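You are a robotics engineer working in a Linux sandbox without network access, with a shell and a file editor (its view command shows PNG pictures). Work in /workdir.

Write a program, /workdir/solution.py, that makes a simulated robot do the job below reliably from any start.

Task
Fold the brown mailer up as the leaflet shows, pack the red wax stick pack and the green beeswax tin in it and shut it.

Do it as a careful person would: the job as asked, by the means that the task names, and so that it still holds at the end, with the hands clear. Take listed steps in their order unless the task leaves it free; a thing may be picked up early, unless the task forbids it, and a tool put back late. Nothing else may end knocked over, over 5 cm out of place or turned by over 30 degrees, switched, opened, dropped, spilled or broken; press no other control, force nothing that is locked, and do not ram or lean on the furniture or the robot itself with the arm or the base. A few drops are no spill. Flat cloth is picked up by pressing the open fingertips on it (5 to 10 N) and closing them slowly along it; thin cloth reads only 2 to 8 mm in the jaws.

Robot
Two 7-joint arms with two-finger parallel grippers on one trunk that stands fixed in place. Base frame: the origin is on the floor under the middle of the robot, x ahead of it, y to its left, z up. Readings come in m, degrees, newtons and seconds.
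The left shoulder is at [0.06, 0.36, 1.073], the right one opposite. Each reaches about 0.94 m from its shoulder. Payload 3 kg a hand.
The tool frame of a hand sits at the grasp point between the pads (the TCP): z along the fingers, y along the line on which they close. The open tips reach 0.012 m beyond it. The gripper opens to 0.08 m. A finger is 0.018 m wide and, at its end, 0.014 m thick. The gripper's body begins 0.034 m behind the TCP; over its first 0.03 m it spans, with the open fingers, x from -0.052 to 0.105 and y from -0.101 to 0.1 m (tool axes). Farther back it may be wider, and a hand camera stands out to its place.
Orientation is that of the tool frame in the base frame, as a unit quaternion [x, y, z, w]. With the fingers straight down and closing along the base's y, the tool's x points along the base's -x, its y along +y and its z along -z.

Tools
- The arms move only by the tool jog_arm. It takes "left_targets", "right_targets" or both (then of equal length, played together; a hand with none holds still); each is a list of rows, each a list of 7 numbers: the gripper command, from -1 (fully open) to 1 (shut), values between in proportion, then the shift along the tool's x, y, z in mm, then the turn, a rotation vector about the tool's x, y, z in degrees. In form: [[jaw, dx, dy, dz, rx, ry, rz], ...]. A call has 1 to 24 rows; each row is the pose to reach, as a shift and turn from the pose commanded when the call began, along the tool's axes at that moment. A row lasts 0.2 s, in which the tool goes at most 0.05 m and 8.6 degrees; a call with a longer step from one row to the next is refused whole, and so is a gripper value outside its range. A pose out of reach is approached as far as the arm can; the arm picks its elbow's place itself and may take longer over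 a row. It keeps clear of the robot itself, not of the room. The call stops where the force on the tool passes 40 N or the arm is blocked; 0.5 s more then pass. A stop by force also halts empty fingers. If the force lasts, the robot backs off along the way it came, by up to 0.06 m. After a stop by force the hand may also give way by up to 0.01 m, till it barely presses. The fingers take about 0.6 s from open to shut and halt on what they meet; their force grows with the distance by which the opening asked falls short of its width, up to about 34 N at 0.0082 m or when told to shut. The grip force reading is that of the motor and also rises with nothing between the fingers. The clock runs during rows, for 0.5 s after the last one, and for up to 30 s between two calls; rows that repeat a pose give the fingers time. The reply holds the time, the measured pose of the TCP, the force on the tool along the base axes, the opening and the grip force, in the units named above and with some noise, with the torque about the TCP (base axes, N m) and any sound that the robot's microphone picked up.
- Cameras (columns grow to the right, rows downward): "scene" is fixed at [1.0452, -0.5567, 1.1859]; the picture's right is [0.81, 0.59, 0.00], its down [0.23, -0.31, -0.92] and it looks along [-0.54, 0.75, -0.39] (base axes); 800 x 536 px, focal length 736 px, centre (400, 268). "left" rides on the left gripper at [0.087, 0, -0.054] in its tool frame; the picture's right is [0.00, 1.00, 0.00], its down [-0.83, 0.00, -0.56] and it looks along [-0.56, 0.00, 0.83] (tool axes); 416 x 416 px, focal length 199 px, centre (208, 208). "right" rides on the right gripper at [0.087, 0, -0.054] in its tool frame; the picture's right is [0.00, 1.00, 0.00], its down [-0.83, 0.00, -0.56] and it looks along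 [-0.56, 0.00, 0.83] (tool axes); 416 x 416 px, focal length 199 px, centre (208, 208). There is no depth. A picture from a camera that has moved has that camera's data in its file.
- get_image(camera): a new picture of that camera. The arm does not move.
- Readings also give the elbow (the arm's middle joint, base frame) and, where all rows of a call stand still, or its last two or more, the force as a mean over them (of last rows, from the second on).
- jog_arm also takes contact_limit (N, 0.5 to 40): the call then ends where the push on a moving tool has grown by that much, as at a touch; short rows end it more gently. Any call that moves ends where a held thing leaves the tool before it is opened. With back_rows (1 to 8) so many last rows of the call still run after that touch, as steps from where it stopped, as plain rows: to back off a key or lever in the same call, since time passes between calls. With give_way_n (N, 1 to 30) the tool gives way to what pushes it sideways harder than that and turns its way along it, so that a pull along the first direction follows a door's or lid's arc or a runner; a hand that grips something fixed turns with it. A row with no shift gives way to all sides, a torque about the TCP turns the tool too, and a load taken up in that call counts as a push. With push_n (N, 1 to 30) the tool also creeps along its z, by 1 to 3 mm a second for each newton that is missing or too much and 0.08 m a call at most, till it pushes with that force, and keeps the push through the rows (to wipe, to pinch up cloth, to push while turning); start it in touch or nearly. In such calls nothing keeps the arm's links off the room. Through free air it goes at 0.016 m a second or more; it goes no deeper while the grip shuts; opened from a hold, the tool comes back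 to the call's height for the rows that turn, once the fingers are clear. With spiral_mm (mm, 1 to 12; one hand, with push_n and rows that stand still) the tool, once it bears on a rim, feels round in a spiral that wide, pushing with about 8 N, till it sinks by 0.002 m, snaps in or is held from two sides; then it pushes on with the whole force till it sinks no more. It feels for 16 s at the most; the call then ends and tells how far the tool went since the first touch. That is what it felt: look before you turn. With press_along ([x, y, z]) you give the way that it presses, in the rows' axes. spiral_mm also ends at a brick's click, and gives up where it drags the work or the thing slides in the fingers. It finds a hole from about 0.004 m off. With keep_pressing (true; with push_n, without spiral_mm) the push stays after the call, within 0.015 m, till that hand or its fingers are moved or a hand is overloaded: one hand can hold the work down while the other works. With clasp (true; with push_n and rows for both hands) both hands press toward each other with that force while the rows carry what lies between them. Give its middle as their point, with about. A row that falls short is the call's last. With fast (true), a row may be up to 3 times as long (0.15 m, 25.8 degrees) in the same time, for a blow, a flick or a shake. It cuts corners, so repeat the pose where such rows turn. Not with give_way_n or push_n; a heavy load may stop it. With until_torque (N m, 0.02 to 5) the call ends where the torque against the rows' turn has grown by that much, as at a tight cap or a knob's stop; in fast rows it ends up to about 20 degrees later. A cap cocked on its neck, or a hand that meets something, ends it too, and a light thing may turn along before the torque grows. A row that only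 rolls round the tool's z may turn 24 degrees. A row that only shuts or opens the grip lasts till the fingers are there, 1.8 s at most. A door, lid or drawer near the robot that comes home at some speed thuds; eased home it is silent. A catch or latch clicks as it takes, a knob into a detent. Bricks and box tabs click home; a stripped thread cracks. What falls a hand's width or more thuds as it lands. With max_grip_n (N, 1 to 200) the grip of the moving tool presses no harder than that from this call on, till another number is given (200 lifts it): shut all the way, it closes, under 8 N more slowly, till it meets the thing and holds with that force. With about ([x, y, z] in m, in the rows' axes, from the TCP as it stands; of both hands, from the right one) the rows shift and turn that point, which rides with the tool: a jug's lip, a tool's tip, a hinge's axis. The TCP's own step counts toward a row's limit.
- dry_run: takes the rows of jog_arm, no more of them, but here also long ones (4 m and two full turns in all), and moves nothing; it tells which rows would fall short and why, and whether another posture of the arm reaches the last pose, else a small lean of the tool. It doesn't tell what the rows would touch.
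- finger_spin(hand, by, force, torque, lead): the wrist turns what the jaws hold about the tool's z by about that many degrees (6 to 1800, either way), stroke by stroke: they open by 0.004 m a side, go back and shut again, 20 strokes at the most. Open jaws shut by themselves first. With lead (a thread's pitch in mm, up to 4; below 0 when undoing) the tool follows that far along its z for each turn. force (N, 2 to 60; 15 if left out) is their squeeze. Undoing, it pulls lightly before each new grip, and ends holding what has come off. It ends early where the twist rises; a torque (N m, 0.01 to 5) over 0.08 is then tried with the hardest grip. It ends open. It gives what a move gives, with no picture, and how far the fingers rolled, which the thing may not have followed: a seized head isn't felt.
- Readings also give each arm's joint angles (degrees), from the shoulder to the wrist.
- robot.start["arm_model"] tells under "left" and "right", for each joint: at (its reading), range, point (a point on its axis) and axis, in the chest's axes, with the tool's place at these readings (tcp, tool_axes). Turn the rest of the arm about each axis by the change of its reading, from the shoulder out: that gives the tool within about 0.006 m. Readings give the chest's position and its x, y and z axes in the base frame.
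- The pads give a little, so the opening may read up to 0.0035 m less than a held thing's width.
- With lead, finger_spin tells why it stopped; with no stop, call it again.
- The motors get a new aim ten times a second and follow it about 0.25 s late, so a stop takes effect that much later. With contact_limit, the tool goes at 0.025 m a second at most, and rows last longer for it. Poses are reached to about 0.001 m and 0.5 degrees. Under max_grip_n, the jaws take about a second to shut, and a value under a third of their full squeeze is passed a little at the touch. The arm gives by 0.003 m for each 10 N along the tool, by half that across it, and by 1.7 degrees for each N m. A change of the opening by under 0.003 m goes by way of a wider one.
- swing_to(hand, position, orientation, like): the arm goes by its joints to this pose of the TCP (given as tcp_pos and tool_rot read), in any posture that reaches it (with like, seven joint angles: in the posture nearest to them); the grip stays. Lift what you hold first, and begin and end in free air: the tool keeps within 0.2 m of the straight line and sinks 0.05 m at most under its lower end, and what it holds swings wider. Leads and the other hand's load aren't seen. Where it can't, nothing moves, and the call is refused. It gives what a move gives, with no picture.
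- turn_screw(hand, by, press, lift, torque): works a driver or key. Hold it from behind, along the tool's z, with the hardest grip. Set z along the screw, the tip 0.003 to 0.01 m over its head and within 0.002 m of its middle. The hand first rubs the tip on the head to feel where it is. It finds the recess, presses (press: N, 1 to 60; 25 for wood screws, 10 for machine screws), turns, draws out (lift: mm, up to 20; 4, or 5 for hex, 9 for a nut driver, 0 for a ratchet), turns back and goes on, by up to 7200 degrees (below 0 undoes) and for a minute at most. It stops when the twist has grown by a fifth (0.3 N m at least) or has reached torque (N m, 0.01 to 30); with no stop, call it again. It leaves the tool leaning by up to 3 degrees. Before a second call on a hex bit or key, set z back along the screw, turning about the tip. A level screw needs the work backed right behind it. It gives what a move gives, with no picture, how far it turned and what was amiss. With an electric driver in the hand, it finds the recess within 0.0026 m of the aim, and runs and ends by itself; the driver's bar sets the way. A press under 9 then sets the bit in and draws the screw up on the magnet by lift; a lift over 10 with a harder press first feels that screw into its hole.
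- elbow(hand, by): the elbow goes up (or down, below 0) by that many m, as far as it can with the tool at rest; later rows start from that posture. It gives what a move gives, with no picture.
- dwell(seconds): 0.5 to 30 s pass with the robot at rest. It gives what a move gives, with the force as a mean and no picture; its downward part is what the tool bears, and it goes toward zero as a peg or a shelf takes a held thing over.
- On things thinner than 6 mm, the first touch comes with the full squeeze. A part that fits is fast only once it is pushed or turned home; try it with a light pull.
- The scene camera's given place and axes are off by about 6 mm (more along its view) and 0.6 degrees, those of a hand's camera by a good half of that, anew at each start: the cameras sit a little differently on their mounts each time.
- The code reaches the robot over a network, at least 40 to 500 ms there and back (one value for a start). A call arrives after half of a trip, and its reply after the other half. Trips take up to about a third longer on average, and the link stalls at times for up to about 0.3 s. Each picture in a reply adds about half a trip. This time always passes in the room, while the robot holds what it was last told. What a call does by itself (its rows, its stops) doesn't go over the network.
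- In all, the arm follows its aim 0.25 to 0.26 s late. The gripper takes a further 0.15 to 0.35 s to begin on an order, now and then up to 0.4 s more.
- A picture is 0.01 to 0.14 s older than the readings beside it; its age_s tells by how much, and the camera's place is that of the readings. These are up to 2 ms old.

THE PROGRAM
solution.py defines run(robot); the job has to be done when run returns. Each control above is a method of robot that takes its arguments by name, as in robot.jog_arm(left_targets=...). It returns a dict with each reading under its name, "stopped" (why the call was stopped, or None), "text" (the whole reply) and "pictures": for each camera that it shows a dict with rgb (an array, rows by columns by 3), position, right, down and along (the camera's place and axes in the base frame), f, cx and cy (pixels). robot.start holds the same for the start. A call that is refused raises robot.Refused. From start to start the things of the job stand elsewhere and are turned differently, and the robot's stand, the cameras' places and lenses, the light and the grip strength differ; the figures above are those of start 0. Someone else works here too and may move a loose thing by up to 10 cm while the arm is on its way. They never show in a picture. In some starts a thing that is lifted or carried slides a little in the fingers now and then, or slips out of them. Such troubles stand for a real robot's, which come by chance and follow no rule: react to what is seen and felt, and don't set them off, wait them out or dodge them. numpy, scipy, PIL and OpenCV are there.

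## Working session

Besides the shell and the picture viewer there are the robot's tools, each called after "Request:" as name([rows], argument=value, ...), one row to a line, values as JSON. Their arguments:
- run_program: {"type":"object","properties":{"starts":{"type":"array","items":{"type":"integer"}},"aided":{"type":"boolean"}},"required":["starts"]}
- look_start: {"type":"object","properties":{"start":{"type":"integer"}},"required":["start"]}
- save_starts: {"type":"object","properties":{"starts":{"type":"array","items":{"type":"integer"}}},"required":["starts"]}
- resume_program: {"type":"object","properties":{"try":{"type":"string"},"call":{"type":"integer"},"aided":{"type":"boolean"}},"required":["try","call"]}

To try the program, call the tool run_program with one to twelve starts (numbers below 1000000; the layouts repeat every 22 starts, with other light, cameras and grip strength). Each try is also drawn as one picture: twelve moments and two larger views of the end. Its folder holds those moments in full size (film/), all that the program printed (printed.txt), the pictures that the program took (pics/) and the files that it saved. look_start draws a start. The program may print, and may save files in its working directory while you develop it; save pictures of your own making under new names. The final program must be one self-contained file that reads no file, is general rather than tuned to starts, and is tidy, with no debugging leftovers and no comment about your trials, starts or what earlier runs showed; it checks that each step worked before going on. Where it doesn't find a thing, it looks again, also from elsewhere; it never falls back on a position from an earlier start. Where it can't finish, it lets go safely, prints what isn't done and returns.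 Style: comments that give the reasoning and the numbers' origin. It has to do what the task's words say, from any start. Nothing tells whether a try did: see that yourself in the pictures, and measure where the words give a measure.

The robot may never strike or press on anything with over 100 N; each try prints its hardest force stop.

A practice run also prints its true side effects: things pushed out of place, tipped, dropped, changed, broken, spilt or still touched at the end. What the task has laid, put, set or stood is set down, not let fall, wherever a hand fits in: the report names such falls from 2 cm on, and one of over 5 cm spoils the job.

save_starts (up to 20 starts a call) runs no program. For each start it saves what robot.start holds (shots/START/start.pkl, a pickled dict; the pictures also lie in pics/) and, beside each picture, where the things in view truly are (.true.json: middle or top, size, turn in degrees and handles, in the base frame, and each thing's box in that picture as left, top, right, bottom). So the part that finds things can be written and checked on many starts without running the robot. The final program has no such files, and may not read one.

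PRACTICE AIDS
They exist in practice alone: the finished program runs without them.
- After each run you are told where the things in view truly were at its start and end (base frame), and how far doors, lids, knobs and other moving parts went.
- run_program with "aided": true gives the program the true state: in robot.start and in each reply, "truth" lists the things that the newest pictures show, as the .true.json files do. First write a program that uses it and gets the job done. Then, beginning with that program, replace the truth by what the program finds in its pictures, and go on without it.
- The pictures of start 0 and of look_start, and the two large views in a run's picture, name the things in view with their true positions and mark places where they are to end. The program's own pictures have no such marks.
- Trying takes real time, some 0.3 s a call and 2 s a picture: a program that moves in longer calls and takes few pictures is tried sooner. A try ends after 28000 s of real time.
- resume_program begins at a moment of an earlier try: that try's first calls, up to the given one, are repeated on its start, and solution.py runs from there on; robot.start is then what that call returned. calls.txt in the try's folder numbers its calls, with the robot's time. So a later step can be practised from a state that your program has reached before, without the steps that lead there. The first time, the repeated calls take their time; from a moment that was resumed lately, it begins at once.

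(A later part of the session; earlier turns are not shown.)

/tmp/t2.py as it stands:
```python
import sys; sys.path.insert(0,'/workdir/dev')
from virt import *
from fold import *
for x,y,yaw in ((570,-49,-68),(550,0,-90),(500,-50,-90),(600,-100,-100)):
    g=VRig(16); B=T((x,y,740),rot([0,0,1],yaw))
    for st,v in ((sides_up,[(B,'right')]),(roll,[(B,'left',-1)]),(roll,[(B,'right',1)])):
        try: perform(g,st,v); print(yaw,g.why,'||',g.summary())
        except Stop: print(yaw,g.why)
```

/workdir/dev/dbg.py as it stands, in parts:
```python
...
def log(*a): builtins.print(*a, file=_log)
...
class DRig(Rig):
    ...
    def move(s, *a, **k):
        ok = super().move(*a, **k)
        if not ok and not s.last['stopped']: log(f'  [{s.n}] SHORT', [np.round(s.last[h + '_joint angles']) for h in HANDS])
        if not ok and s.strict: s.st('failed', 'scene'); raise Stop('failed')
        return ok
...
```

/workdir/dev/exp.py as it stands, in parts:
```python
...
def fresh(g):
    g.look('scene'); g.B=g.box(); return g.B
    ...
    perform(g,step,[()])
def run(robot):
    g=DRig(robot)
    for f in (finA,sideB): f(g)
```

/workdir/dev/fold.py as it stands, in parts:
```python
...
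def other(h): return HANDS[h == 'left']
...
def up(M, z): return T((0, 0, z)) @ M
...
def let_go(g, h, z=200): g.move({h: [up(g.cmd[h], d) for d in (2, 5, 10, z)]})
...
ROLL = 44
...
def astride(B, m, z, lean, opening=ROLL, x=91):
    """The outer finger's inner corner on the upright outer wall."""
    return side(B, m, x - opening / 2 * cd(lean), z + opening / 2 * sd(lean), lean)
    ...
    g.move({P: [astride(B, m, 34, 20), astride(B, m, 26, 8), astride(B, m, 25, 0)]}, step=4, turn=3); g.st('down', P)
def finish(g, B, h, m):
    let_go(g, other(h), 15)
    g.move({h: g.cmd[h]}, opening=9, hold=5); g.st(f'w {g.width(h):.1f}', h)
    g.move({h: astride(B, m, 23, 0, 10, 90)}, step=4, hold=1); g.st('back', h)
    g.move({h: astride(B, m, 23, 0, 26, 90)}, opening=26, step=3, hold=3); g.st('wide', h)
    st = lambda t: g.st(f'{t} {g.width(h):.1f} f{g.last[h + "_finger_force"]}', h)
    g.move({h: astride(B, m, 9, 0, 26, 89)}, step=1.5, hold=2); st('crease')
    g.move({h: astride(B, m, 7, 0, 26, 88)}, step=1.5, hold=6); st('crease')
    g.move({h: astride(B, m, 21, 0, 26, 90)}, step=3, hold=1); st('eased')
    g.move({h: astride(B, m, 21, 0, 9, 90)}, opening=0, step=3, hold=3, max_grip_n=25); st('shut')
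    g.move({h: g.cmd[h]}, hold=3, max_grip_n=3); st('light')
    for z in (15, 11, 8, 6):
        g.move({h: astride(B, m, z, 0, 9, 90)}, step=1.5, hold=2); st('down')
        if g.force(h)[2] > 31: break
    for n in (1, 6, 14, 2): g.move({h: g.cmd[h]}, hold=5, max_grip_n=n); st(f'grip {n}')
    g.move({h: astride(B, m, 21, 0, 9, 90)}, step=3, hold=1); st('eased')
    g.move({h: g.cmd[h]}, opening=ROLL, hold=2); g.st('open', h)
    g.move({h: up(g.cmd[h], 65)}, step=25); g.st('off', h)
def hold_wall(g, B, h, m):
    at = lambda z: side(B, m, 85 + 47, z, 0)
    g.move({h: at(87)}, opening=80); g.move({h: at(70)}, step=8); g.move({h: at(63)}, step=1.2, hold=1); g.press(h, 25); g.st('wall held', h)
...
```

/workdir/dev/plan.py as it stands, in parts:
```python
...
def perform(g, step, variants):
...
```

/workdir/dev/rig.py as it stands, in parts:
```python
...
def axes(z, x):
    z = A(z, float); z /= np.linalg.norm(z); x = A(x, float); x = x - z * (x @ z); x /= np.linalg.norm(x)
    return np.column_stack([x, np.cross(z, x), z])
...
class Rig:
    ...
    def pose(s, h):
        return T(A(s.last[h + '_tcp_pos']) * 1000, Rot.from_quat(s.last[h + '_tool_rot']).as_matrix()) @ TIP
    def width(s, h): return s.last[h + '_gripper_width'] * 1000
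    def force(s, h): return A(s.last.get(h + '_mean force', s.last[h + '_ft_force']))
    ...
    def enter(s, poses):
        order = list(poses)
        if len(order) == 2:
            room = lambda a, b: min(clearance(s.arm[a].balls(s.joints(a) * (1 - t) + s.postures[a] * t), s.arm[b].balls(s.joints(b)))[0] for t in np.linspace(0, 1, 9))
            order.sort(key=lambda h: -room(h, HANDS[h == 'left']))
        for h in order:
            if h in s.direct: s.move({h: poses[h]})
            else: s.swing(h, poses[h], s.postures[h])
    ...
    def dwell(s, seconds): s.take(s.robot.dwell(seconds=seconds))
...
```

View /workdir/start0/pics/000_scene.png

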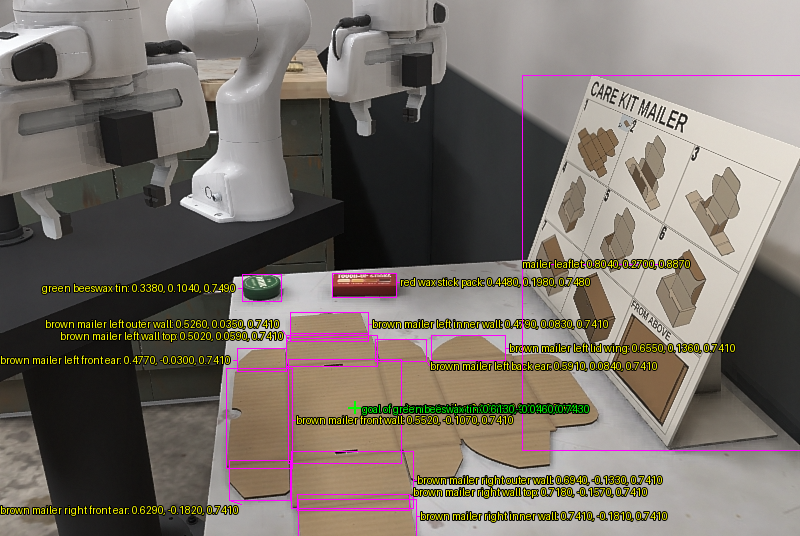

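```bash
cd /workdir; cat runs/056*/log.txt | cut -c1-230; cat runs/057*/log.txt | cut -c1-230; ls runs/057*; ls pics
```

```text
[5] 394s w 10.5 l(-69,-22,24|-0,-0,-0) r(158,-1.8,13|0,1,0) B=90? F=92? lfe=90? liw=124? low=90? lwt=52? rbe=95? rfe=97? box(15,0,2) -0 t0? tab 79.4,4.4
  [6] STOP stopped in row 4 (left hand): the held thing left the tool; the commanded pose is now the measured one
[8] 397s back l(-85,-21,23|-2,1,2) r(158,-1.8,13|1,0,-1) B=90? F=92? lfe=90? liw=125? low=90? lwt=51? rbe=95? rfe=97? box(-2,0,1) -0 t0? tab 78.8,4.6
[10] 399s wide l(-77,-22,23|0,-1,0) r(158,-1.8,13|-0,-1,-0) B=90? F=91? lfe=89? liw=119? low=89? lwt=39? rbe=95? rfe=97? box(1,0,1) -0 t0? tab 61.0,10.3
[12] 401s down 26.0 f1.5 l(-76,-21,22|-2,-2,10) r(158,-1.9,13|-0,-1,-0) B=90? F=91? lfe=90? liw=118? low=90? lwt=40? rbe=95? rfe=97? box(1,0,1) -0 t0? tab 60.9,10.1
[14] 403s down 26.4 f3.8 l(-76,-21,22|-3,-3,17) r(158,-2.0,13|0,-0,0) B=90? F=91? lfe=90? liw=115? low=90? lwt=43? rbe=95? rfe=97? box(1,0,1) -0 t0? tab 60.5,9.9
[16] 405s down 26.6 f4.9 l(-77,-21,21|-4,-3,22) r(158,-2.1,13|1,0,-0) B=90? F=91? lfe=90 liw=105? low=89? lwt=54? rbe=95? rfe=97? box(1,0,2) -0 t0? tab 61.0,9.0
[18] 406s down 27.2 f6.4 l(-77,-21,21|-5,-5,26) r(158,-2.2,13|0,0,-0) B=90? F=91? lfe=90? liw=98? low=88? lwt=62? rbe=95? rfe=97? box(1,0,3) -0 t1? tab 61.0,8.1
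  [19] STOP stopped in row 4 (left hand): the held thing left the tool; the commanded pose is now the measured one
[21] 410s close 21.5 f0.5 l(-77,-20,18|1,-2,22) r(158,-2.0,13|1,-0,1) B=90? F=91? lfe=90? liw=82? low=89? lwt=85? rbe=95? rfe=97? box(3,0,4) -0 t1? tab 67.4,3.1
[23] 412s close 20.9 f19.5 l(-77,-20,18|3,-2,22) r(158,-2.1,13|0,0,1) B=90? F=91? lfe=90? liw=82? low=89? lwt=85? rbe=95? rfe=97? box(3,0,4) -0 t1? tab 67.3,3.1
[25] 414s close 20.6 f38.5 l(-79,-20,18|7,-2,21) r(158,-2.0,13|1,0,-0) B=90? F=91? lfe=90? liw=84? low=89? lwt=84? rbe=95? rfe=97? box(2,1,5) -0 t2? tab 67.9,3.1
[27] 416s close 19.9 f37.5 l(-81,-20,18|7,1,20) r(158,-2.0,13|-1,0,0) B=90? F=91? lfe=90? liw=84? low=89? lwt=83? rbe=95? rfe=97? row=-2? box(1,0,5) -0 t2? tab 68.2,3.1
[29] 417s close 19.7 f35.9 l(-83,-20,19|2,-0,23) r(158,-2.1,13|-0,0,-0) B=90? F=91? lfe=90? liw=86? low=89? lwt=82? rbe=95? rfe=97? row=-2? box(-2,1,4) -0 t2? tab 68.9,3.0
[31] 420s eased l(-86,-22,20|-1,1,0) r(158,-1.8,13|0,-0,-0) B=90? F=91? lfe=90? liw=110? low=90? lwt=70? rbe=95? rfe=96? box(-1,0,2) -0 t0? tab 82.3,2.6
[33] 422s open l(-86,-22,21|0,1,2) r(158,-1.8,13|0,0,-0) B=90? F=91? lfe=89? liw=95? low=88? lwt=63? rbe=95? rfe=96? box(-1,0,1) -0 t0? tab 59.4,8.7
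[35] 424s off l(-87,-22,85|-1,-1,0) r(158,-1.6,13|-0,1,0) B=90? F=91? lfe=89? liw=73? low=52? lwt=45? rbe=95? rfe=96? box(-0,-2,1) 1 t0?
[5] 394s w 10.7 l(-69,-22,24|-0,-0,-0) r(158,-1.8,13|-1,0,-0) B=90? F=92? lfe=90? liw=124? low=90? lwt=52? rbe=95? rfe=97? box(15,0,2) -0 t0? tab 79.11,4.42
[7] 396s back l(-83,-22,23|2,1,6) r(158,-1.9,13|0,1,-0) B=90? F=91? lfe=90? liw=121? low=90? lwt=57? rbe=95? rfe=97? box(2,-1,2) -1 t0? tab 81.09,3.90
[9] 399s wide l(-76,-22,22|0,0,3) r(158,-1.8,13|1,0,-1) B=90? F=91? lfe=90? liw=115? low=90? lwt=45? rbe=95? rfe=97? box(2,1,1) -0 t0? tab 62.71,8.91
[11] 402s crease 27.0 f4.3 l(-75,-21,19|-5,-4,28) r(158,-2.2,13|-0,0,0) B=90? F=91? lfe=90 liw=84? low=89? lwt=76? rbe=95? rfe=97? box(2,1,1) -0 t0? tab 60.93,6.30
[13] 405s crease 27.0 f4.2 l(-75,-21,19|-8,-7,34) r(158,-2.3,13|-0,1,1) B=90? F=91? lfe=90? liw=84? low=89? lwt=76? rbe=95? rfe=97? box(2,1,1) -0 t0? tab 60.81,6.30
  [14] STOP stopped in row 6 (left hand): the held thing left the tool; the commanded pose is now the measured one
[16] 408s eased 25.9 f0.5 l(-77,-21,21|-1,0,1) r(158,-1.8,13|0,-0,0) B=90? F=91? lfe=89? liw=96? low=88? lwt=64? rbe=95? rfe=97? box(1,0,1) -0 t0? tab 61.74,7.55
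[18] 410s shut 8.9 f26.7 l(-86,-21,20|-0,1,2) r(158,-1.8,13|-0,-0,-1) B=89? F=91? lfe=90? liw=115? low=90? lwt=65? rbe=95? rfe=97? box(-1,1,1) -0 t0? tab 82.18,3.11
[20] 412s light 9.0 f25.7 l(-86,-21,20|-1,0,2) r(158,-1.8,13|-0,-0,-0) B=89? F=91? lfe=90? liw=115? low=90? lwt=65? rbe=95? rfe=97? box(-1,1,1) -0 t0? tab 82.29,3.11
[22] 414s down 9.0 f26.6 l(-86,-21,20|-2,-3,13) r(158,-2.0,13|0,-0,-0) B=89? F=91? lfe=90? liw=115? low=90? lwt=65? rbe=95? rfe=97? box(-0,1,1) -0 t0? tab 82.18,3.11
[24] 416s down 9.0 f26.2 l(-85,-21,20|-8,-6,24) r(158,-2.2,13|0,1,-0) B=89? F=91? lfe=90? liw=115? low=90? lwt=65? rbe=95? rfe=97? box(-0,1,1) -0 t0? tab 82.28,3.10
[26] 418s down 9.0 f26.6 l(-85,-21,20|-9,-7,32) r(158,-2.3,13|1,0,-0) B=89? F=91? lfe=90? liw=114? low=90? lwt=65? rbe=95? rfe=97? box(-0,1,1) -0 t0? tab 82.27,3.07
[28] 420s grip 1 9.0 f26.2 l(-85,-21,20|-7,-7,32) r(158,-2.3,13|-0,-0,-1) B=89? F=91? lfe=90? liw=114? low=90? lwt=66? rbe=95? rfe=97? box(-0,2,1) -0 t0? tab 82.26,3.04
[30] 422s grip 6 9.0 f26.0 l(-84,-20,20|-6,-6,30) r(158,-2.3,13|1,-0,0) B=89? F=91? lfe=90? liw=114? low=90? lwt=66? rbe=95? rfe=97? box(1,2,1) -0 t0? tab 82.25,3.02
[32] 425s grip 14 9.0 f26.6 l(-84,-20,20|-6,-6,30) r(158,-2.3,13|0,-1,-0) B=89? F=91? lfe=90? liw=114? low=90? lwt=66? rbe=95? rfe=97? box(1,2,1) -0 t0? tab 82.24,3.00
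[34] 427s grip 2 9.0 f26.2 l(-84,-20,20|-7,-6,30) r(158,-2.2,13|-0,-0,-0) B=89? F=91? lfe=90? liw=113? low=90? lwt=66? rbe=95? rfe=97? box(1,2,1) -0 t0? tab 82.23,2.97
[36] 429s eased 9.0 f26.6 l(-86,-21,21|0,-0,1) r(158,-1.8,13|-0,-0,-1) B=89? F=91? lfe=90? liw=113? low=90? lwt=67? rbe=95? rfe=97? box(-1,1,2) -0 t0? tab 82.33,2.96
[38] 431s open l(-86,-21,21|0,1,1) r(158,-1.8,13|1,1,1) B=89? F=91? lfe=90? liw=99? low=89? lwt=59? rbe=95? rfe=97? box(-1,1,1) -0 t0? tab 59.51,8.62
[40] 433s off l(-86,-21,85|0,0,0) r(158,-1.7,13|0,0,-0) B=89? F=91? lfe=89? liw=76? low=52? lwt=42? rbe=95? rfe=97? box(1,-1,1) -0 t0?
calls.txt
film
film.png
log.txt
pics
printed.txt
solution.py
all.png
hand.png
v.png
```

```bash
cd /workdir; for r in 051 052 053 054 055; do echo == $r; grep -v note runs/${r}*/log.txt | sed -E 's/ r\([^)]*\)//; s/ rbe=[0-9?]+ rfe=[0-9?]+//; s/\?//g' | cut -c1-150 | tail -22; done
```

```text
== 051
[5] 395s w 10.2 l(-69,-22,24|0,-0,0) B=90 F=92 lfe=90 liw=123 low=90 lwt=54 box(15,0,2) -0 t0
[7] 397s back l(-84,-22,24|1,-0,4) B=91 F=91 lfe=90 liw=121 low=90 lwt=58 box(1,0,2) -0 t0
[9] 399s touch l(-84,-21,21|-0,-0,8) B=91 F=91 lfe=90 liw=120 low=90 lwt=60 box(1,0,2) -0 t0
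[11] 401s w 14.0 l(-84,-21,21|2,0,2) B=90 F=91 lfe=90 liw=119 low=90 lwt=55 box(-1,0,1) -0 t0
[13] 403s shift l(-85,-21,21|1,-0,7) B=90 F=91 lfe=90 liw=117 low=90 lwt=56 box(-1,-1,2) -0 t0
[15] 404s down 13.9 f0.0 l(-84,-21,21|1,-0,11) B=90 F=91 lfe=90 liw=113 low=90 lwt=60 box(-1,-1,2) -0 t0
[17] 406s down 14.6 f1.6 l(-84,-21,20|-1,-2,14) B=90 F=91 lfe=90 liw=107 low=90 lwt=67 box(-1,0,2) -0 t0
[19] 408s down 15.0 f2.9 l(-84,-21,20|-0,-2,19) B=90 F=91 lfe=89 liw=101 low=89 lwt=72 box(-1,0,2) -0 t0
[21] 410s down 15.0 f4.1 l(-84,-21,20|-1,-3,23) B=90 F=91 lfe=89 liw=101 low=89 lwt=72 box(-1,0,1) -0 t0
[23] 412s down 15.1 f4.4 l(-84,-21,19|-4,-4,26) B=90 F=91 lfe=89 liw=100 low=89 lwt=73 box(-1,0,1) -0 t0
[25] 414s down 15.1 f4.8 l(-84,-21,19|-6,-6,30) B=90 F=91 lfe=89 liw=100 low=89 lwt=73 box(-1,0,1) -0 t0
[27] 416s down 15.2 f4.3 l(-84,-21,19|-6,-8,35) B=90 F=91 lfe=89 liw=100 low=89 lwt=73 box(-1,0,1) -0 t0
[29] 419s dwell l(-84,-21,19|-7,-7,36) B=90 F=91 lfe=89 liw=100 low=89 lwt=73 box(-1,0,1) -0 t0
[31] 421s shut 13.7 l(-84,-21,19|-8,-7,36) B=90 F=91 lfe=89 liw=101 low=89 lwt=73 box(-1,0,1) -0 t0
  [32] SHORT [array([-16.,  54.,  51., 112., -61.,  46.,  71.]), array([-43.,  48.,  47., 129., -39.,  21., -60.])]
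[33] 424s failed l(-84,-20,21|-2,-0,2) B=90 F=91 lfe=90 liw=99 low=90 lwt=60 box(1,0,1) -0 t0
== 052
[5] 394s w 10.4 l(-69,-22,24|-0,-0,-0) B=91 F=92 lfe=90 liw=124 low=90 lwt=53 box(15,0,2) -0 t0
[7] 396s back l(-84,-22,24|1,-1,4) B=91 F=91 lfe=90 liw=121 low=90 lwt=58 box(1,-1,2) -1 t0
[9] 398s touch l(-84,-22,21|-0,-2,7) B=91 F=91 lfe=90 liw=119 low=90 lwt=60 box(1,-1,1) -1 t0
[11] 400s down 8.9 f5.4 l(-84,-21,21|-0,-2,12) B=91 F=91 lfe=90 liw=119 low=90 lwt=61 box(1,-1,2) -1 t0
[13] 401s down 8.9 f6.3 l(-84,-21,21|0,-2,14) B=91 F=91 lfe=90 liw=118 low=90 lwt=61 box(1,-1,2) -1 t0
[15] 403s down 9.0 f6.5 l(-84,-21,20|-3,-3,19) B=91 F=91 lfe=90 liw=115 low=90 lwt=64 box(1,0,2) -0 t0
[17] 405s down 9.0 f7.0 l(-84,-21,20|-4,-3,23) B=91 F=91 lfe=90 liw=113 low=90 lwt=67 box(1,0,2) -0 t0
[19] 407s down 9.2 f6.5 l(-84,-20,20|-5,-4,28) B=91 F=91 lfe=90 liw=112 low=90 lwt=68 box(2,0,2) -0 t0
[21] 408s down 9.3 f7.2 l(-84,-20,20|-5,-5,33) B=91 F=91 lfe=90 liw=111 low=90 lwt=69 box(2,0,2) -0 t0
[23] 412s dwell l(-83,-20,20|-4,-6,32) B=91 F=91 lfe=90 liw=110 low=90 lwt=70 box(2,0,2) -0 t0
[25] 415s shut 9.0 l(-83,-20,20|-5,-3,32) B=91 F=91 lfe=90 liw=110 low=90 lwt=70 box(2,1,2) -0 t0
[27] 416s eased l(-83,-20,20|-1,1,12) B=91 F=91 lfe=90 liw=110 low=90 lwt=70 box(2,1,2) -0 t0
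[29] 419s open l(-83,-19,21|-1,0,2) B=91 F=91 lfe=90 liw=99 low=90 lwt=60 box(2,1,1) -0 t0
[31] 421s off l(-85,-22,79|0,-0,-0) B=91 F=91 lfe=89 liw=76 low=52 lwt=40 box(8,-2,1) 1 t0
== 053
step 36 L 50 R 50 c 165 sw [40] []
== 054
[9] 399s open 11.3 12.7 f5.2 l(-85,-22,24|-0,-1,-1) B=90 F=91 lfe=90 liw=125 low=90 lwt=49 box(-1,-1,2) -0 t0 tab 76.1,5.0
  [10] STOP stopped in row 3 (left hand): the held thing left the tool; the commanded pose is now the measured one
[12] 402s down 11.7 f3.2 l(-85,-21,21|-3,-0,13) B=90 F=91 lfe=90 liw=122 low=90 lwt=54 box(-1,1,2) -0 t0 tab 78.0,4.4
[14] 404s down 12.8 f5.3 l(-84,-20,21|-6,-3,21) B=90 F=91 lfe=90 liw=116 low=90 lwt=60 box(-1,1,2) -0 t0 tab 77.7,3.8
[16] 406s down 12.9 f7.1 l(-84,-20,20|-5,-2,24) B=90 F=91 lfe=90 liw=105 low=90 lwt=71 box(-1,1,1) -0 t0 tab 77.5,2.8
  [17] STOP stopped in row 6 (left hand): the held thing left the tool; the commanded pose is now the measured one
[20] 411s open 10.3 10.3 f0.4 l(-85,-22,24|0,-0,1) B=90 F=91 lfe=90 liw=119 low=90 lwt=59 box(-1,0,3) -0 t1 tab 80.1,3.8
[22] 414s down 11.0 f2.4 l(-84,-21,20|-1,-2,13) B=90 F=91 lfe=90 liw=112 low=90 lwt=66 box(1,0,2) -0 t0 tab 79.9,3.1
[24] 416s down 11.4 f3.2 l(-84,-21,20|-3,-3,17) B=90 F=91 lfe=90 liw=108 low=90 lwt=70 box(1,0,1) -0 t0 tab 79.6,2.8
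[26] 418s down 11.4 f3.7 l(-84,-21,20|-3,-4,25) B=90 F=91 lfe=90 liw=107 low=90 lwt=70 box(1,0,1) -0 t0 tab 79.5,2.7
  [28] STOP stopped in row 1 (left hand): the held thing left the tool; the commanded pose is now the measured one
[30] 423s open 9.3 9.2 f2.9 l(-85,-22,23|-1,-0,-0) B=90 F=91 lfe=90 liw=119 low=90 lwt=61 box(-0,0,3) -0 t1 tab 82.2,3.5
[32] 425s down 9.5 f3.7 l(-85,-22,20|-4,-4,14) B=90 F=91 lfe=90 liw=112 low=90 lwt=67 box(-0,0,1) -0 t0 tab 81.9,2.9
[34] 427s down 9.6 f4.5 l(-85,-22,20|-6,-5,20) B=90 F=91 lfe=90 liw=111 low=90 lwt=68 box(-0,0,1) -0 t0 tab 81.7,2.8
[36] 429s down 9.6 f4.2 l(-85,-22,20|-7,-9,26) B=90 F=91 lfe=90 liw=110 low=90 lwt=70 box(-0,0,1) -0 t0 tab 81.7,2.7
  [37] STOP stopped in row 6 (left hand): the held thing left the tool; the commanded pose is now the measured one
[40] 434s open 6 9.1 f19.7 l(-85,-22,24|-1,-0,-0) B=90 F=91 lfe=90 liw=113 low=90 lwt=67 box(-0,-1,4) -0 t1 tab 82.2,2.9
[42] 437s down 9.1 f19.7 l(-85,-22,20|-3,-4,13) B=90 F=91 lfe=90 liw=113 low=90 lwt=67 box(-0,0,1) -0 t0 tab 82.2,2.9
[44] 438s down 9.1 f20.1 l(-85,-21,20|-2,-4,19) B=90 F=91 lfe=90 liw=113 low=90 lwt=67 box(-0,0,1) -0 t0 tab 82.2,2.9
[46] 440s down 9.1 f20.2 l(-85,-21,20|-5,-3,23) B=90 F=91 lfe=90 liw=113 low=90 lwt=67 box(-0,0,1) -0 t0 tab 82.3,2.9
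[49] 444s open l(-86,-22,24|1,1,0) B=90 F=91 lfe=89 liw=100 low=88 lwt=50 box(-7,-1,1) -0 t0 tab 53.0,14.4
[51] 446s off l(-84,-23,89|-0,0,-0) B=88 F=91 lfe=89 liw=77 low=52 lwt=39 box(9,-1,1) -0 t0
== 055
[26] 382s squeeze 5.0 l(-250,-22,0.6|-12,-2,2) B=92 F=89 lbe=90 lfe=94 box(-0,0,2) -0 t0
[29] 386s toggled l(-233,-21,42|-11,-2,9) B=92 F=89 lbe=90 lfe=94 liw=36 lwt=8 box(1,0,2) -0 t0
[31] 388s 70 l(-211,-21,56|-5,-0,10) B=92 F=89 lbe=90 lfe=94 liw=67 lwt=3 box(1,0,2) -0 t0
[33] 391s let go l(-255,-22,4.7|-0,-0,-1) B=92 F=89 lbe=90 lfe=94 liw=32 box(1,0,2) -0 t0
[35] 394s pass 2 l(-197,-23,28|-2,1,1) B=92 F=89 lbe=90 lfe=94 liw=68 lwt=10 box(1,0,2) -0 t0
[37] 397s half l(-147,-23,80|-2,0,1) B=92 F=89 lbe=90 lfe=94 liw=86 low=25 lwt=12 row=7 box(1,0,16) 1 t8
[39] 398s 3/4 l(-122,-23,80|-2,0,0) B=92 F=89 lbe=90 lfe=94 liw=76 low=54 lwt=9 row=3 box(-0,0,7) 1 t3
[41] 401s level l(-72,-22,54|0,0,2) B=92 F=89 lbe=90 lfe=94 liw=90 low=90 lwt=10 box(-0,0,2) 1 t0
[43] 404s down l(-69,-22,26|-1,-1,-0) B=91 F=89 lbe=89 lfe=90 liw=128 low=88 lwt=9 box(-0,0,2) -0 t0
[46] 409s w 10.7 l(-69,-22,26|-1,-0,0) B=91 F=89 lbe=90 lfe=90 liw=124 low=90 lwt=52 box(15,1,2) -0 t0 tab 79.0,4.4
[48] 411s back l(-84,-22,25|-0,-1,3) B=91 F=90 lbe=90 lfe=90 liw=121 low=90 lwt=57 box(-0,0,1) -0 t0 tab 80.6,3.9
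[50] 414s down 10.1 f4.0 l(-85,-21,21|-3,-2,16) B=91 F=90 lbe=90 lfe=90 liw=120 low=90 lwt=59 box(-1,0,1) -0 t0 tab 81.1,3.7
[52] 415s down 10.4 f6.8 l(-85,-21,20|-5,-3,21) B=91 F=90 lbe=90 lfe=90 liw=109 low=90 lwt=70 box(-0,0,1) -0 t0 tab 80.7,2.7
[54] 417s down 10.4 f6.7 l(-85,-21,20|-6,-4,25) B=91 F=90 lbe=90 lfe=90 liw=108 low=90 lwt=70 box(-0,0,1) -0 t0 tab 80.7,2.6
  [55] STOP stopped in row 6 (left hand): the held thing left the tool; the commanded pose is now the measured one
  [56] STOP stopped in row 1 (left hand): the held thing left the tool; the commanded pose is now the measured one
[59] 424s open 6 8.7 f21.0 l(-85,-23,24|-0,-1,-0) B=91 F=90 lbe=90 lfe=90 liw=121 low=90 lwt=59 box(-0,-1,3) -0 t1 tab 82.2,3.7
[61] 426s down 8.8 f20.7 l(-84,-22,23|-2,-5,19) B=91 F=90 lbe=90 lfe=90 liw=119 low=90 lwt=60 box(1,0,2) -0 t0 tab 82.2,3.6
[63] 428s down 8.8 f21.2 l(-84,-22,23|-5,-7,25) B=91 F=90 lbe=90 lfe=90 liw=118 low=90 lwt=61 box(1,0,1) -0 t0 tab 82.2,3.5
[65] 430s down 9.3 f21.9 l(-84,-21,21|-3,-5,26) B=91 F=90 lbe=90 lfe=90 liw=117 low=90 lwt=63 box(1,0,2) -0 t0 tab 82.2,3.4
[68] 434s open l(-86,-23,24|1,1,0) B=91 F=90 lbe=89 lfe=90 liw=101 low=87 lwt=48 box(-8,-2,1) -0 t0 tab 52.0,15.3
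[70] 435s off l(-85,-24,89|-0,1,-0) B=91 F=90 lbe=89 lfe=89 liw=75 low=52 lwt=38 box(9,-4,1) -1 t0
```

```bash
cd /workdir; python3 - <<'E'
import re
s=open('dev/fold.py').read()
a=s.index('def finish('); b=s.index('def hold_wall(')
s=s[:a]+'''def finish(g, B, h, m):
    let_go(g, other(h), 15)
    st = lambda t: g.st(f'{t} {g.width(h):.1f} f{g.last[h + "_finger_force"]} M{np.round(B[:3,:3].T@A(g.last[h+"_moment"]),2)}', h)
    g.move({h: g.cmd[h]}, opening=8.5, hold=5); st('shut')
    g.move({h: astride(B, m, 23, 0, 10, 90)}, step=4, hold=2); st('back')
    for n in (10, 14, 18, 22, 25, 28, 31, 34, 36, 36, 36):
        F = g.force(h); d = np.r_[F[:2] / 2.3, -min(1.5, (n - F[2]) / 3.3)]; d[:2] += d[2] * 3.3 * .22 / 2.3 * (B[:3, :3] @ (1, 1, 0))[:2]
        g.move({h: T(d) @ g.cmd[h]}, step=1, hold=3); st('down')
    g.move({h: astride(B, m, 21, 0, 9, 90)}, step=3, hold=1); st('eased')
    g.move({h: g.cmd[h]}, opening=ROLL, hold=2); g.st('open', h)
    g.move({h: up(g.cmd[h], 65)}, step=25); g.st('off', h)
'''+s[b:]
open('dev/fold.py','w').write(s)
E
cat > dev/S <<'E'
#!/bin/bash
# short log of newest run: S [lines] [width] [hand to drop]
cd /workdir/runs; n=$(ls | tail -1 | cut -d_ -f1)
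for r in ${n}_*; do echo "== $r $(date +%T)"; tail -n ${1:-60} $r/log.txt | sed -E "s/ ${3:-x}\([^)]*\)//; s/\?//g; s/-0,/0,/g; s/ (B|F|[lr][fb]e)=(89|90|91|92)//g; s/; the commanded.*//" | cut -c1-${2:-200}; done
E
chmod +x dev/S
```

```text
(no output)
```

Request:
resume_program(try="047_start16", call=208, aided=true)

```text
start 16: the program ran to its end; ended at 425 s after 35 calls; force stops 0; side effects: none; picture: runs/058_start16/film.png
truly, at the start (base frame, m): brown mailer middle [0.532, -0.045, 0.741], turned -43.0 degrees; red wax stick pack middle [0.471, 0.191, 0.748], turned 27.0 degrees; brown mailer inside top [0.534, -0.042, 0.743], turned -43.0 degrees; green beeswax tin middle [0.334, 0.148, 0.749], turned -48.0 degrees; brown mailer right front ear middle [0.556, -0.177, 0.741], turned to -0.0 degrees (shut 90.0, open 0.0); brown mailer front wall middle [0.476, -0.105, 0.741], turned to 0.0 degrees (shut 90.0, open 0.0); brown mailer right outer wall middle [0.619, -0.126, 0.741], turned to -0.0 degrees (shut 90.0, open 0.0); brown mailer right wall top middle [0.644, -0.149, 0.741], turned to -0.0 degrees (shut 90.0, open 0.0); brown mailer right inner wall middle [0.668, -0.171, 0.741], turned to -0.0 degrees (shut 90.0, open 0.0); brown mailer left lid wing middle [0.569, 0.142, 0.741], turned to 0.0 degrees (shut 90.0, open 0.0); brown mailer left back ear middle [0.507, 0.087, 0.741], turned to 0.0 degrees (shut 90.0, open 0.0); brown mailer right back ear middle [0.665, -0.059, 0.741], turned to 0.0 degrees (shut 90.0, open 0.0); mailer leaflet middle [0.778, 0.236, 0.887], turned -47.0 degrees; brown mailer left inner wall middle [0.395, 0.081, 0.741], turned to -0.0 degrees (shut 90.0, open 0.0); brown mailer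 left front ear middle [0.398, -0.032, 0.741], turned to -0.0 degrees (shut 90.0, open 0.0); brown mailer back wall middle [0.587, 0.015, 0.741], turned to -0.0 degrees (shut 90.0, open 0.0)
truly, at the end (base frame, m): brown mailer middle [0.568, -0.06, 0.741], turned -90.0 degrees; red wax stick pack middle [0.471, 0.191, 0.748], turned 27.0 degrees; brown mailer inside top [0.572, -0.06, 0.743], turned -90.0 degrees; green beeswax tin middle [0.334, 0.148, 0.749], turned -48.0 degrees; brown mailer right wall top middle [0.568, -0.213, 0.742], turned to -0.3 degrees (shut 90.0, open 0.0); brown mailer right inner wall middle [0.568, -0.246, 0.743], turned to 0.7 degrees (shut 90.0, open 0.0); brown mailer left inner wall middle [0.569, 0.036, 0.802], turned to 76.7 degrees (shut 90.0, open 0.0); brown mailer right outer wall middle [0.568, -0.179, 0.742], turned to 0.6 degrees (shut 90.0, open 0.0); brown mailer left wall top middle [0.569, 0.065, 0.793], turned to 39.9 degrees (shut 90.0, open 0.0); brown mailer left front ear middle [0.54, 0.025, 0.77], turned to 89.1 degrees (shut 90.0, open 0.0); brown mailer left outer wall middle [0.569, 0.047, 0.766], turned to 51.9 degrees (shut 90.0, open 0.0); brown mailer left lid wing middle [0.622, 0.039, 0.852], turned to 0.1 degrees (shut 90.0, open 0.0); brown mailer right back ear middle [0.598, -0.143, 0.771], turned to 95.1 degrees (shut 90.0, open 0.0); brown mailer right front ear middle [0.54, -0.143, 0.77], turned to 96.7 degrees (shut 90.0, open 0.0); brown mailer left back ear middle [0.598, 0.025, 0.771], turned to 89.5 degrees (shut 90.0, open 0.0); brown mailer front wall middle [0.518, -0.06, 0.772], turned to 91.4 degrees (shut 90.0, open 0.0)
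truly, parts that move: brown mailer right front ear turns from 90 (shut) to 0 (open) degrees: -0 at the start, -0 to 97.1 on the way, 96.7 at the end; brown mailer front wall turns from 90 (shut) to 0 (open) degrees: 0 at the start, 0 to 91.6 on the way, 91.4 at the end; brown mailer right outer wall turns from 90 (shut) to 0 (open) degrees: -0 at the start, -0 to 0.6 on the way, 0.6 at the end; brown mailer right wall top turns from 90 (shut) to 0 (open) degrees: -0 at the start, -0.6 to -0 on the way, -0.3 at the end; brown mailer right inner wall turns from 90 (shut) to 0 (open) degrees: -0 at the start, -0 to 0.9 on the way, 0.7 at the end; brown mailer left lid wing turns from 90 (shut) to 0 (open) degrees: 0 at the start, 0 to 0.2 on the way, 0.1 at the end; brown mailer left back ear turns from 90 (shut) to 0 (open) degrees: 0 at the start, 0 to 89.5 on the way, 89.5 at the end; brown mailer right back ear turns from 90 (shut) to 0 (open) degrees: 0 at the start, 0 to 95.5 on the way, 95.1 at the end
left wall top 39.9
```

```bash
cd /workdir; dev/S 30 200 r
```

```text
== 058_start16 21:43:50
[5] 394s shut 10.5 f13.9 M[-0.01  0.05  0.01] l(-69,-22,24|0,0,-0) liw=124 low=90 lwt=52 rbe=95 rfe=97 box(15,0,2) -0 t0 tab 79.45,4.42
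[7] 397s back 9.5 f3.7 M[-0.01 -0.06  0.05] l(-84,-22,23|2,0,6) liw=120 low=90 lwt=59 rbe=95 rfe=97 box(1,-1,2) -0 t0 tab 81.85,3.72
[9] 399s down 9.5 f3.8 M[-0.01 -0.03 -0.04] l(-85,-22,21|0,2,6) liw=120 low=90 lwt=60 rbe=95 rfe=97 box(1,-1,1) -1 t0 tab 81.82,3.66
[11] 401s down 9.5 f3.9 M[-0.01  0.05  0.02] l(-84,-22,21|-2,0,8) liw=119 low=90 lwt=60 rbe=95 rfe=97 box(1,-1,1) -0 t0 tab 81.80,3.63
[13] 403s down 9.1 f3.3 M[ 0.01  0.04 -0.06] l(-85,-22,21|0,0,10) liw=119 low=90 lwt=61 rbe=95 rfe=97 box(1,-1,2) -0 t0 tab 82.19,3.55
[15] 404s down 9.1 f3.2 M[ 0.06  0.04 -0.02] l(-85,-22,21|0,1,12) liw=119 low=90 lwt=61 rbe=95 rfe=97 box(1,-1,2) -0 t0 tab 82.17,3.51
[17] 407s down 9.5 f3.9 M[ 0.    0.05 -0.02] l(-85,-22,20|1,2,14) liw=113 low=90 lwt=67 rbe=95 rfe=97 box(1,-1,2) -0 t1 tab 82.31,2.92
[19] 409s down 9.5 f3.6 M[-0.01  0.02  0.01] l(-85,-22,20|-1,-1,18) liw=112 low=90 lwt=68 rbe=95 rfe=97 box(1,-1,2) -0 t1 tab 82.28,2.86
[21] 411s down 9.5 f3.8 M[-0.08 -0.01 -0.02] l(-85,-22,20|1,2,19) liw=112 low=90 lwt=68 rbe=95 rfe=97 box(1,-1,3) -0 t1 tab 82.16,2.81
[23] 413s down 9.5 f3.7 M[-0.03  0.02 -0.01] l(-85,-22,20|1,1,22) liw=111 low=90 lwt=69 rbe=95 rfe=97 box(1,-1,3) -1 t1 tab 82.25,2.77
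[25] 415s down 9.6 f4.7 M[-0.01  0.07 -0.02] l(-85,-22,20|-2,-2,26) liw=110 low=90 lwt=69 rbe=95 rfe=97 box(1,-1,2) -1 t0 tab 81.90,2.71
[27] 417s down 9.5 f4.1 M[-0.13  0.    0.03] l(-85,-22,20|1,1,28) liw=110 low=90 lwt=70 rbe=95 rfe=97 box(1,-1,3) -1 t1 tab 82.20,2.64
[29] 419s down 9.5 f4.2 M[-0.1   0.06  0.05] l(-85,-22,20|0,0,33) liw=110 low=90 lwt=70 rbe=95 rfe=97 box(1,-1,3) -1 t1 tab 82.29,2.60
[31] 421s eased 9.5 f4.7 M[ 0.11  0.05 -0.03] l(-85,-22,20|0,1,4) liw=111 low=90 lwt=69 rbe=95 rfe=97 box(1,-1,2) -0 t0 tab 82.02,2.74
[33] 423s open l(-85,-22,21|0,-1,3) liw=96 low=90 lwt=63 rbe=95 rfe=97 box(1,-1,1) -0 t0 tab 59.70,7.63
[35] 425s off l(-84,-22,84|0,0,0) liw=77 low=52 lwt=40 rbe=95 rfe=97 box(5,-2,1) -0 t0
```

```bash
cd /workdir; ls runs/053*/ runs/053*/pics; cat dev/t2.py; cat dev/viz.py; tail -5 runs/058*/calls.txt | cut -c1-300
```

```text
runs/053_start16/:
calls.txt
close.pkl
film
film.png
log.txt
pics
printed.txt
solution.py

runs/053_start16/pics:
000_left.json
000_left.png
000_right.json
000_right.png
000_scene.json
000_scene.png
001_scene.json
001_scene.png
004_right.json
004_right.png
007_right.json
007_right.png
009_right.json
009_right.png
011_right.json
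011_right.png
import pickle,glob,cv2,numpy as np
from rig import *
B,ps=pickle.load(open(sorted(glob.glob('/workdir/runs/*/close.pkl'))[-1],'rb'))
def ortho(p,x0,x1,y0,y1,res=.1,z=3):
    X,Y=np.meshgrid(np.arange(x0,x1,res),np.arange(y1,y0,-res)); P=np.stack([X,Y,X*0+z],-1)@B[:3,:3].T+B[:3,3]
    d=P-A(p['position'])*1000; w=d@A(p['along']); u=p['cx']+p['f']*(d@A(p['right']))/w; v=p['cy']+p['f']*(d@A(p['down']))/w
    im=cv2.remap(p['rgb'][...,::-1].copy(),u.astype('f4')-.5,v.astype('f4')-.5,cv2.INTER_CUBIC); im=cv2.convertScaleAbs(im,alpha=1.4)
    for x in range(x0,x1,5): cv2.line(im,(int((x-x0)/res),0),(int((x-x0)/res),12),(255,0,0)); x%10 or cv2.putText(im,str(x),(int((x-x0)/res),24),0,.45,(255,0,0))
    for y in range(y0,y1,5): cv2.line(im,(0,int((y1-y)/res)),(12,int((y1-y)/res)),(255,0,0)); y%10 or cv2.putText(im,str(y),(12,int((y1-y)/res)),0,.45,(255,0,0))
    return im
cv2.imwrite('/workdir/pics/v.png',np.vstack([np.hstack([ortho(ps[0],60,120,-25,25),ortho(ps[2],180,240,-25,25)]),np.hstack([ortho(ps[1],120,180,-75,-25),ortho(ps[3],65,125,-115,-45,.1)[200:]])]))
from lib0 import *
def proj(p,X):
    d=X-A(p['position']); z=d@A(p['along'])
    return np.stack([p['cx']+p['f']*(d@A(p['right']))/z,p['cy']+p['f']*(d@A(p['down']))/z],-1),z
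def ortho(p,B,x0,x1,y0,y1,res,z=0.003):
    xs=np.arange(x0,x1,res); ys=np.arange(y1,y0,-res); X,Y=np.meshgrid(xs,ys)
    P=np.stack([X,Y,X*0+z],-1)@B[:3,:3].T+B[:3,3]; uv,zz=proj(p,P); uv[zz<0.01]=-10
    return cv2.remap(p['rgb'][...,::-1].copy(),uv[...,0].astype('f4')-.5,uv[...,1].astype('f4')-.5,cv2.INTER_CUBIC)
def truth(i):
    th={}
    for c in ['scene','left','right']:
        for t in json.load(open(f'/workdir/shots/{i}/pics/000_{c}.true.json'))['things']: th[t['name']]=t
    return th
def boxof(th):
    m=th['brown mailer']; return T([*m['centre'][:2],0.74],rot([0,0,1],m['yaw']))
239 421.6 s get_image
240 423.4 s jog_arm
241 423.5 s get_image
242 424.9 s jog_arm
243 425.1 s get_image
```

```bash
cd /workdir; python3 dev/t2.py
```

```text
(no output)
```

View /workdir/pics/v.png

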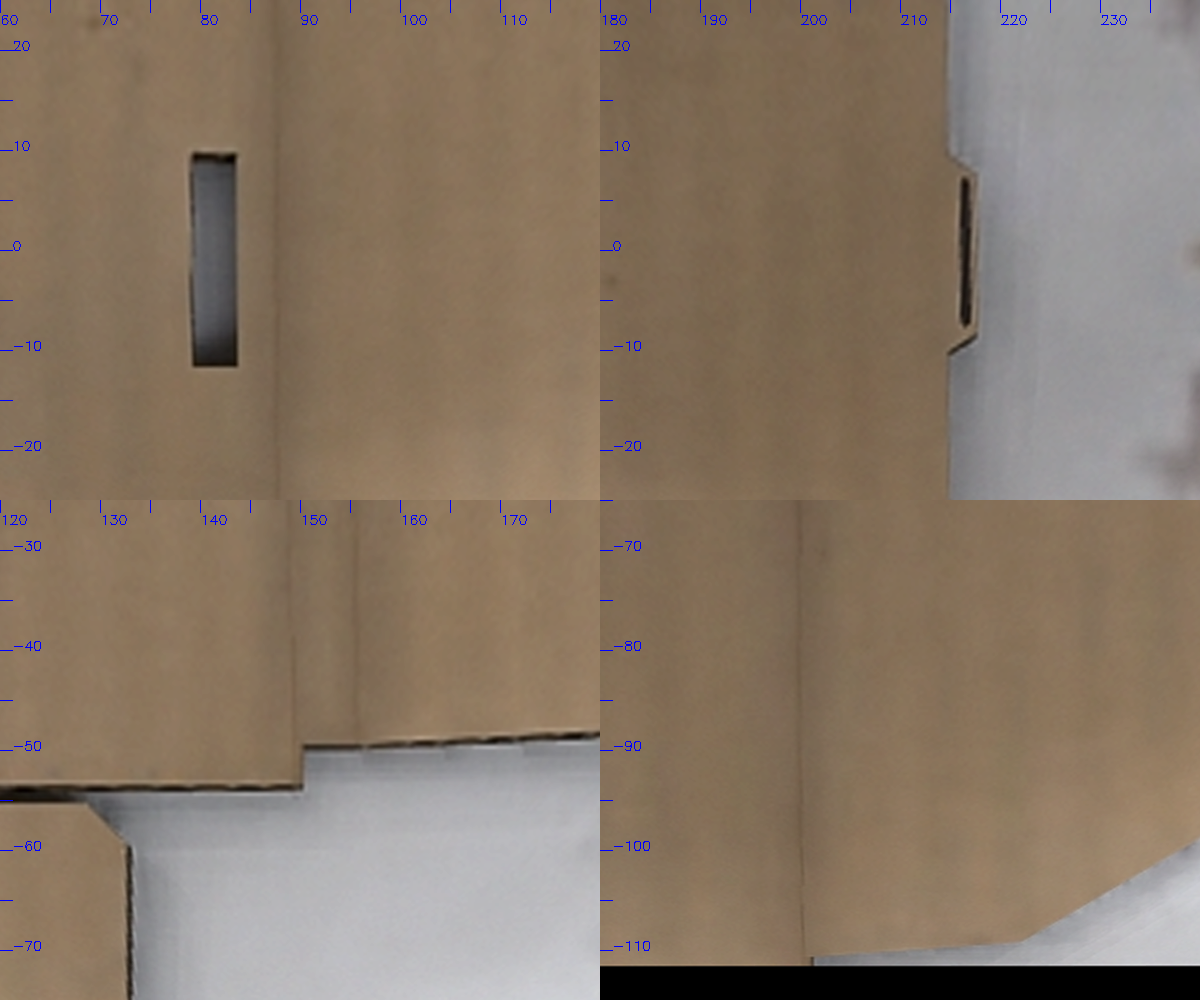

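```bash
cd /workdir; python3 - <<'E'
s=open('dev/exp.py').read()
s=s[:s.index('def run(robot)')]+'''def probe(g):
    B=fresh(g); h='right'
    R=rot([1,0,0],5)@axes((sd(42),0,-cd(42)),(1,0,0)); k=-np.sign(R[2,1])
    at=lambda x,z,y=0: B@T(A([x,y,z])+9*R[:,0]-k*27*R[:,1],R)
    def step(g):
        g.enter({h: at(82,100)})
        g.move({h: at(74,10)},opening=40)
        for x in (74,77,79,80,81,82,83,84,85,87,90):
            g.move({h: [at(x,5.5)]},step=3); g.move({h: at(x,1)},step=1,hold=3)
            if g.real:
                p=inv(B)@g.pose(h); e=p[:3,3]-9*p[:3,0]+k*27*p[:3,1]; log(x,e,B[:3,:3].T@g.force(h))
            g.move({h: up(g.cmd[h],4.5)},step=3)
        g.st('end','scene')
    perform(g,step,[()]); log(g.last.keys()); g.dwell(1); log(g.last['text'])
def run(robot):
    g=DRig(robot)
    for f in (probe,): f(g)
'''
open('dev/exp.py','w').write(s)
E
```

```text
(no output)
```

Request:
run_program(starts=[16], aided=true)

```text
start 16: the program ran to its end; ended at 54 s after 38 calls; force stops 0; side effects: none; picture: runs/059_start16/film.png
truly, at the start (base frame, m): brown mailer middle [0.532, -0.045, 0.741], turned -43.0 degrees; red wax stick pack middle [0.471, 0.191, 0.748], turned 27.0 degrees; brown mailer inside top [0.534, -0.042, 0.743], turned -43.0 degrees; green beeswax tin middle [0.334, 0.148, 0.749], turned -48.0 degrees; brown mailer right front ear middle [0.556, -0.177, 0.741], turned to -0.0 degrees (shut 90.0, open 0.0); brown mailer front wall middle [0.476, -0.105, 0.741], turned to 0.0 degrees (shut 90.0, open 0.0); brown mailer right outer wall middle [0.619, -0.126, 0.741], turned to -0.0 degrees (shut 90.0, open 0.0); brown mailer right wall top middle [0.644, -0.149, 0.741], turned to -0.0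 degrees (shut 90.0, open 0.0); brown mailer right inner wall middle [0.668, -0.171, 0.741], turned to -0.0 degrees (shut 90.0, open 0.0); brown mailer left lid wing middle [0.569, 0.142, 0.741], turned to 0.0 degrees (shut 90.0, open 0.0); brown mailer left back ear middle [0.507, 0.087, 0.741], turned to 0.0 degrees (shut 90.0, open 0.0); brown mailer right back ear middle [0.665, -0.059, 0.741], turned to 0.0 degrees (shut 90.0, open 0.0); mailer leaflet middle [0.778, 0.236, 0.887], turned -47.0 degrees; brown mailer left inner wall middle [0.395, 0.081, 0.741], turned to -0.0 degrees (shut 90.0, open 0.0); brown mailer left front ear middle [0.398, -0.032, 0.741], turned to -0.0 degrees (shut 90.0, open 0.0); brown mailer back wall middle [0.587, 0.015, 0.741], turned to -0.0 degrees (shut 90.0, open 0.0)
truly, at the end (base frame, m): brown mailer middle [0.531, -0.044, 0.741], turned -43.0 degrees; red wax stick pack middle [0.471, 0.191, 0.748], turned 27.0 degrees; brown mailer inside top [0.534, -0.041, 0.743], turned -43.0 degrees; green beeswax tin middle [0.334, 0.148, 0.749], turned -48.0 degrees; brown mailer right outer wall middle [0.618, -0.125, 0.742], turned to 0.0 degrees (shut 90.0, open 0.0); brown mailer right back ear middle [0.664, -0.058, 0.742], turned to 0.0 degrees (shut 90.0, open 0.0); brown mailer right wall top middle [0.643, -0.148, 0.742], turned to 0.0 degrees (shut 90.0, open 0.0); brown mailer right inner wall middle [0.667, -0.17, 0.742], turned to -0.0 degrees (shut 90.0, open 0.0); brown mailer back wall middle [0.587, 0.017, 0.741], turned to 0.0 degrees (shut 90.0, open 0.0); brown mailer right front ear middle [0.555, -0.176, 0.742], turned to 0.0 degrees (shut 90.0, open 0.0); brown mailer right lid wing middle [0.714, 0.008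, 0.742], turned to 0.0 degrees (shut 90.0, open 0.0); brown mailer front wall middle [0.475, -0.104, 0.742], turned to 0.0 degrees (shut 90.0, open 0.0); brown mailer lid middle [0.641, 0.075, 0.742], turned to 0.0 degrees (shut 90.0, open 0.0); brown mailer left back ear middle [0.507, 0.088, 0.742], turned to 0.0 degrees (shut 90.0, open 0.0); brown mailer left outer wall middle [0.443, 0.037, 0.742], turned to 0.0 degrees (shut 90.0, open 0.0); brown mailer left front ear middle [0.397, -0.03, 0.742], turned to 0.0 degrees (shut 90.0, open 0.0)
truly, parts that move: brown mailer right front ear turns from 90 (shut) to 0 (open) degrees: -0 at the start, -0 to -0 on the way, 0 at the end; brown mailer front wall turns from 90 (shut) to 0 (open) degrees: 0 at the start, 0 to 0 on the way, 0 at the end; brown mailer right outer wall turns from 90 (shut) to 0 (open) degrees: -0 at the start, -0 to -0 on the way, 0 at the end; brown mailer right wall top turns from 90 (shut) to 0 (open) degrees: -0 at the start, -0 to -0 on the way, 0 at the end; brown mailer right inner wall turns from 90 (shut) to 0 (open) degrees: -0 at the start, -0 to -0 on the way, -0 at the end; brown mailer left lid wing turns from 90 (shut) to 0 (open) degrees: 0 at the start, 0 to 0 on the way, 0 at the end; brown mailer left back ear turns from 90 (shut) to 0 (open) degrees: 0 at the start, 0 to 0 on the way, 0 at the end; brown mailer right back ear turns from 90 (shut) to 0 (open) degrees: 0 at the start, 0 to 0 on the way, 0 at the end
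```

```bash
cd /workdir; dev/S 50 300
```

```text
== 059_start16 21:48:14
step 36 L 50 R 50 c 78 sw [41] []
74 [74.04 -0.3   2.84] [ 0.46 -0.87  4.11]
77 [77.19 -0.45  2.7 ] [ 0.12 -1.26  4.38]
79 [79.33 -0.07  1.95] [ 0.51 -0.58  4.31]
80 [80.53  0.88  1.15] [0.48 0.01 0.78]
81 [80.54  0.09  1.66] [-0.07 -0.13 -0.09]
82 [81.85  0.45  1.69] [-0.17  0.08  2.88]
83 [83.08 -0.13  2.45] [ 0.22 -1.32  4.99]
84 [84.06 -0.45  2.65] [-0.45 -1.03  5.04]
85 [85.04  0.21  2.88] [ 1.24 -1.3   5.06]
87 [87.53 -0.22  2.65] [ 1.83 -1.29  4.85]
90 [90.16  0.19  2.65] [ 0.09 -0.97  4.88]
[37] 52s end l(-228,171,301|0,0,0) r(96,26,14|1,0,-0)  box(-1,0,1) 0 t0
dict_keys(['stopped', 'text', 't', 'left_tcp_pos', 'left_tool_rot', 'left_ft_force', 'left_moment', 'left_gripper_width', 'left_finger_force', 'left_joint angles', 'left_elbow', 'right_tcp_pos', 'right_tool_rot', 'right_ft_force', 'right_moment', 'right_gripper_width', 'right_finger_force', 'right_j
t: 54.1
left_tcp_pos: [0.482, 0.2354, 1.0534]
left_tool_rot: [0.0, 1.0, 0.0, 0.0]
left_ft_force: [0.8, 0.6, 0.4]
left_mean force: [-0.06, 0.06, 0.04]
left_moment: [0.0, 0.01, 0.01]
left_gripper_width: 0.0798
left_finger_force: 0.1
left_joint angles: [8.6, -17.5, 7.5, 140.2, 2.7, 57.2, 14.3]
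left_elbow: [0.0426, 0.3546, 1.4026]
right_tcp_pos: [0.6139, -0.0864, 0.7626]
right_tool_rot: [0.862, -0.356, 0.348, 0.095]
right_ft_force: [-0.5, 0.4, -0.2]
right_mean force: [0.02, -0.08, 0.15]
right_moment: [0.02, -0.02, 0.01]
right_gripper_width: 0.0396
right_finger_force: 0.0
right_joint angles: [-11.9, 58.3, 51.3, 110.4, -104.9, 72.7, -36.8]
right_elbow: [0.3606, -0.3578, 1.195]
chest position: [0.0, -0.0, 1.0729]
chest axes: [[1.0, 0.0, 0.0], [0.0, 1.0, 0.0], [0.0, 0.0, 1.0]]
```

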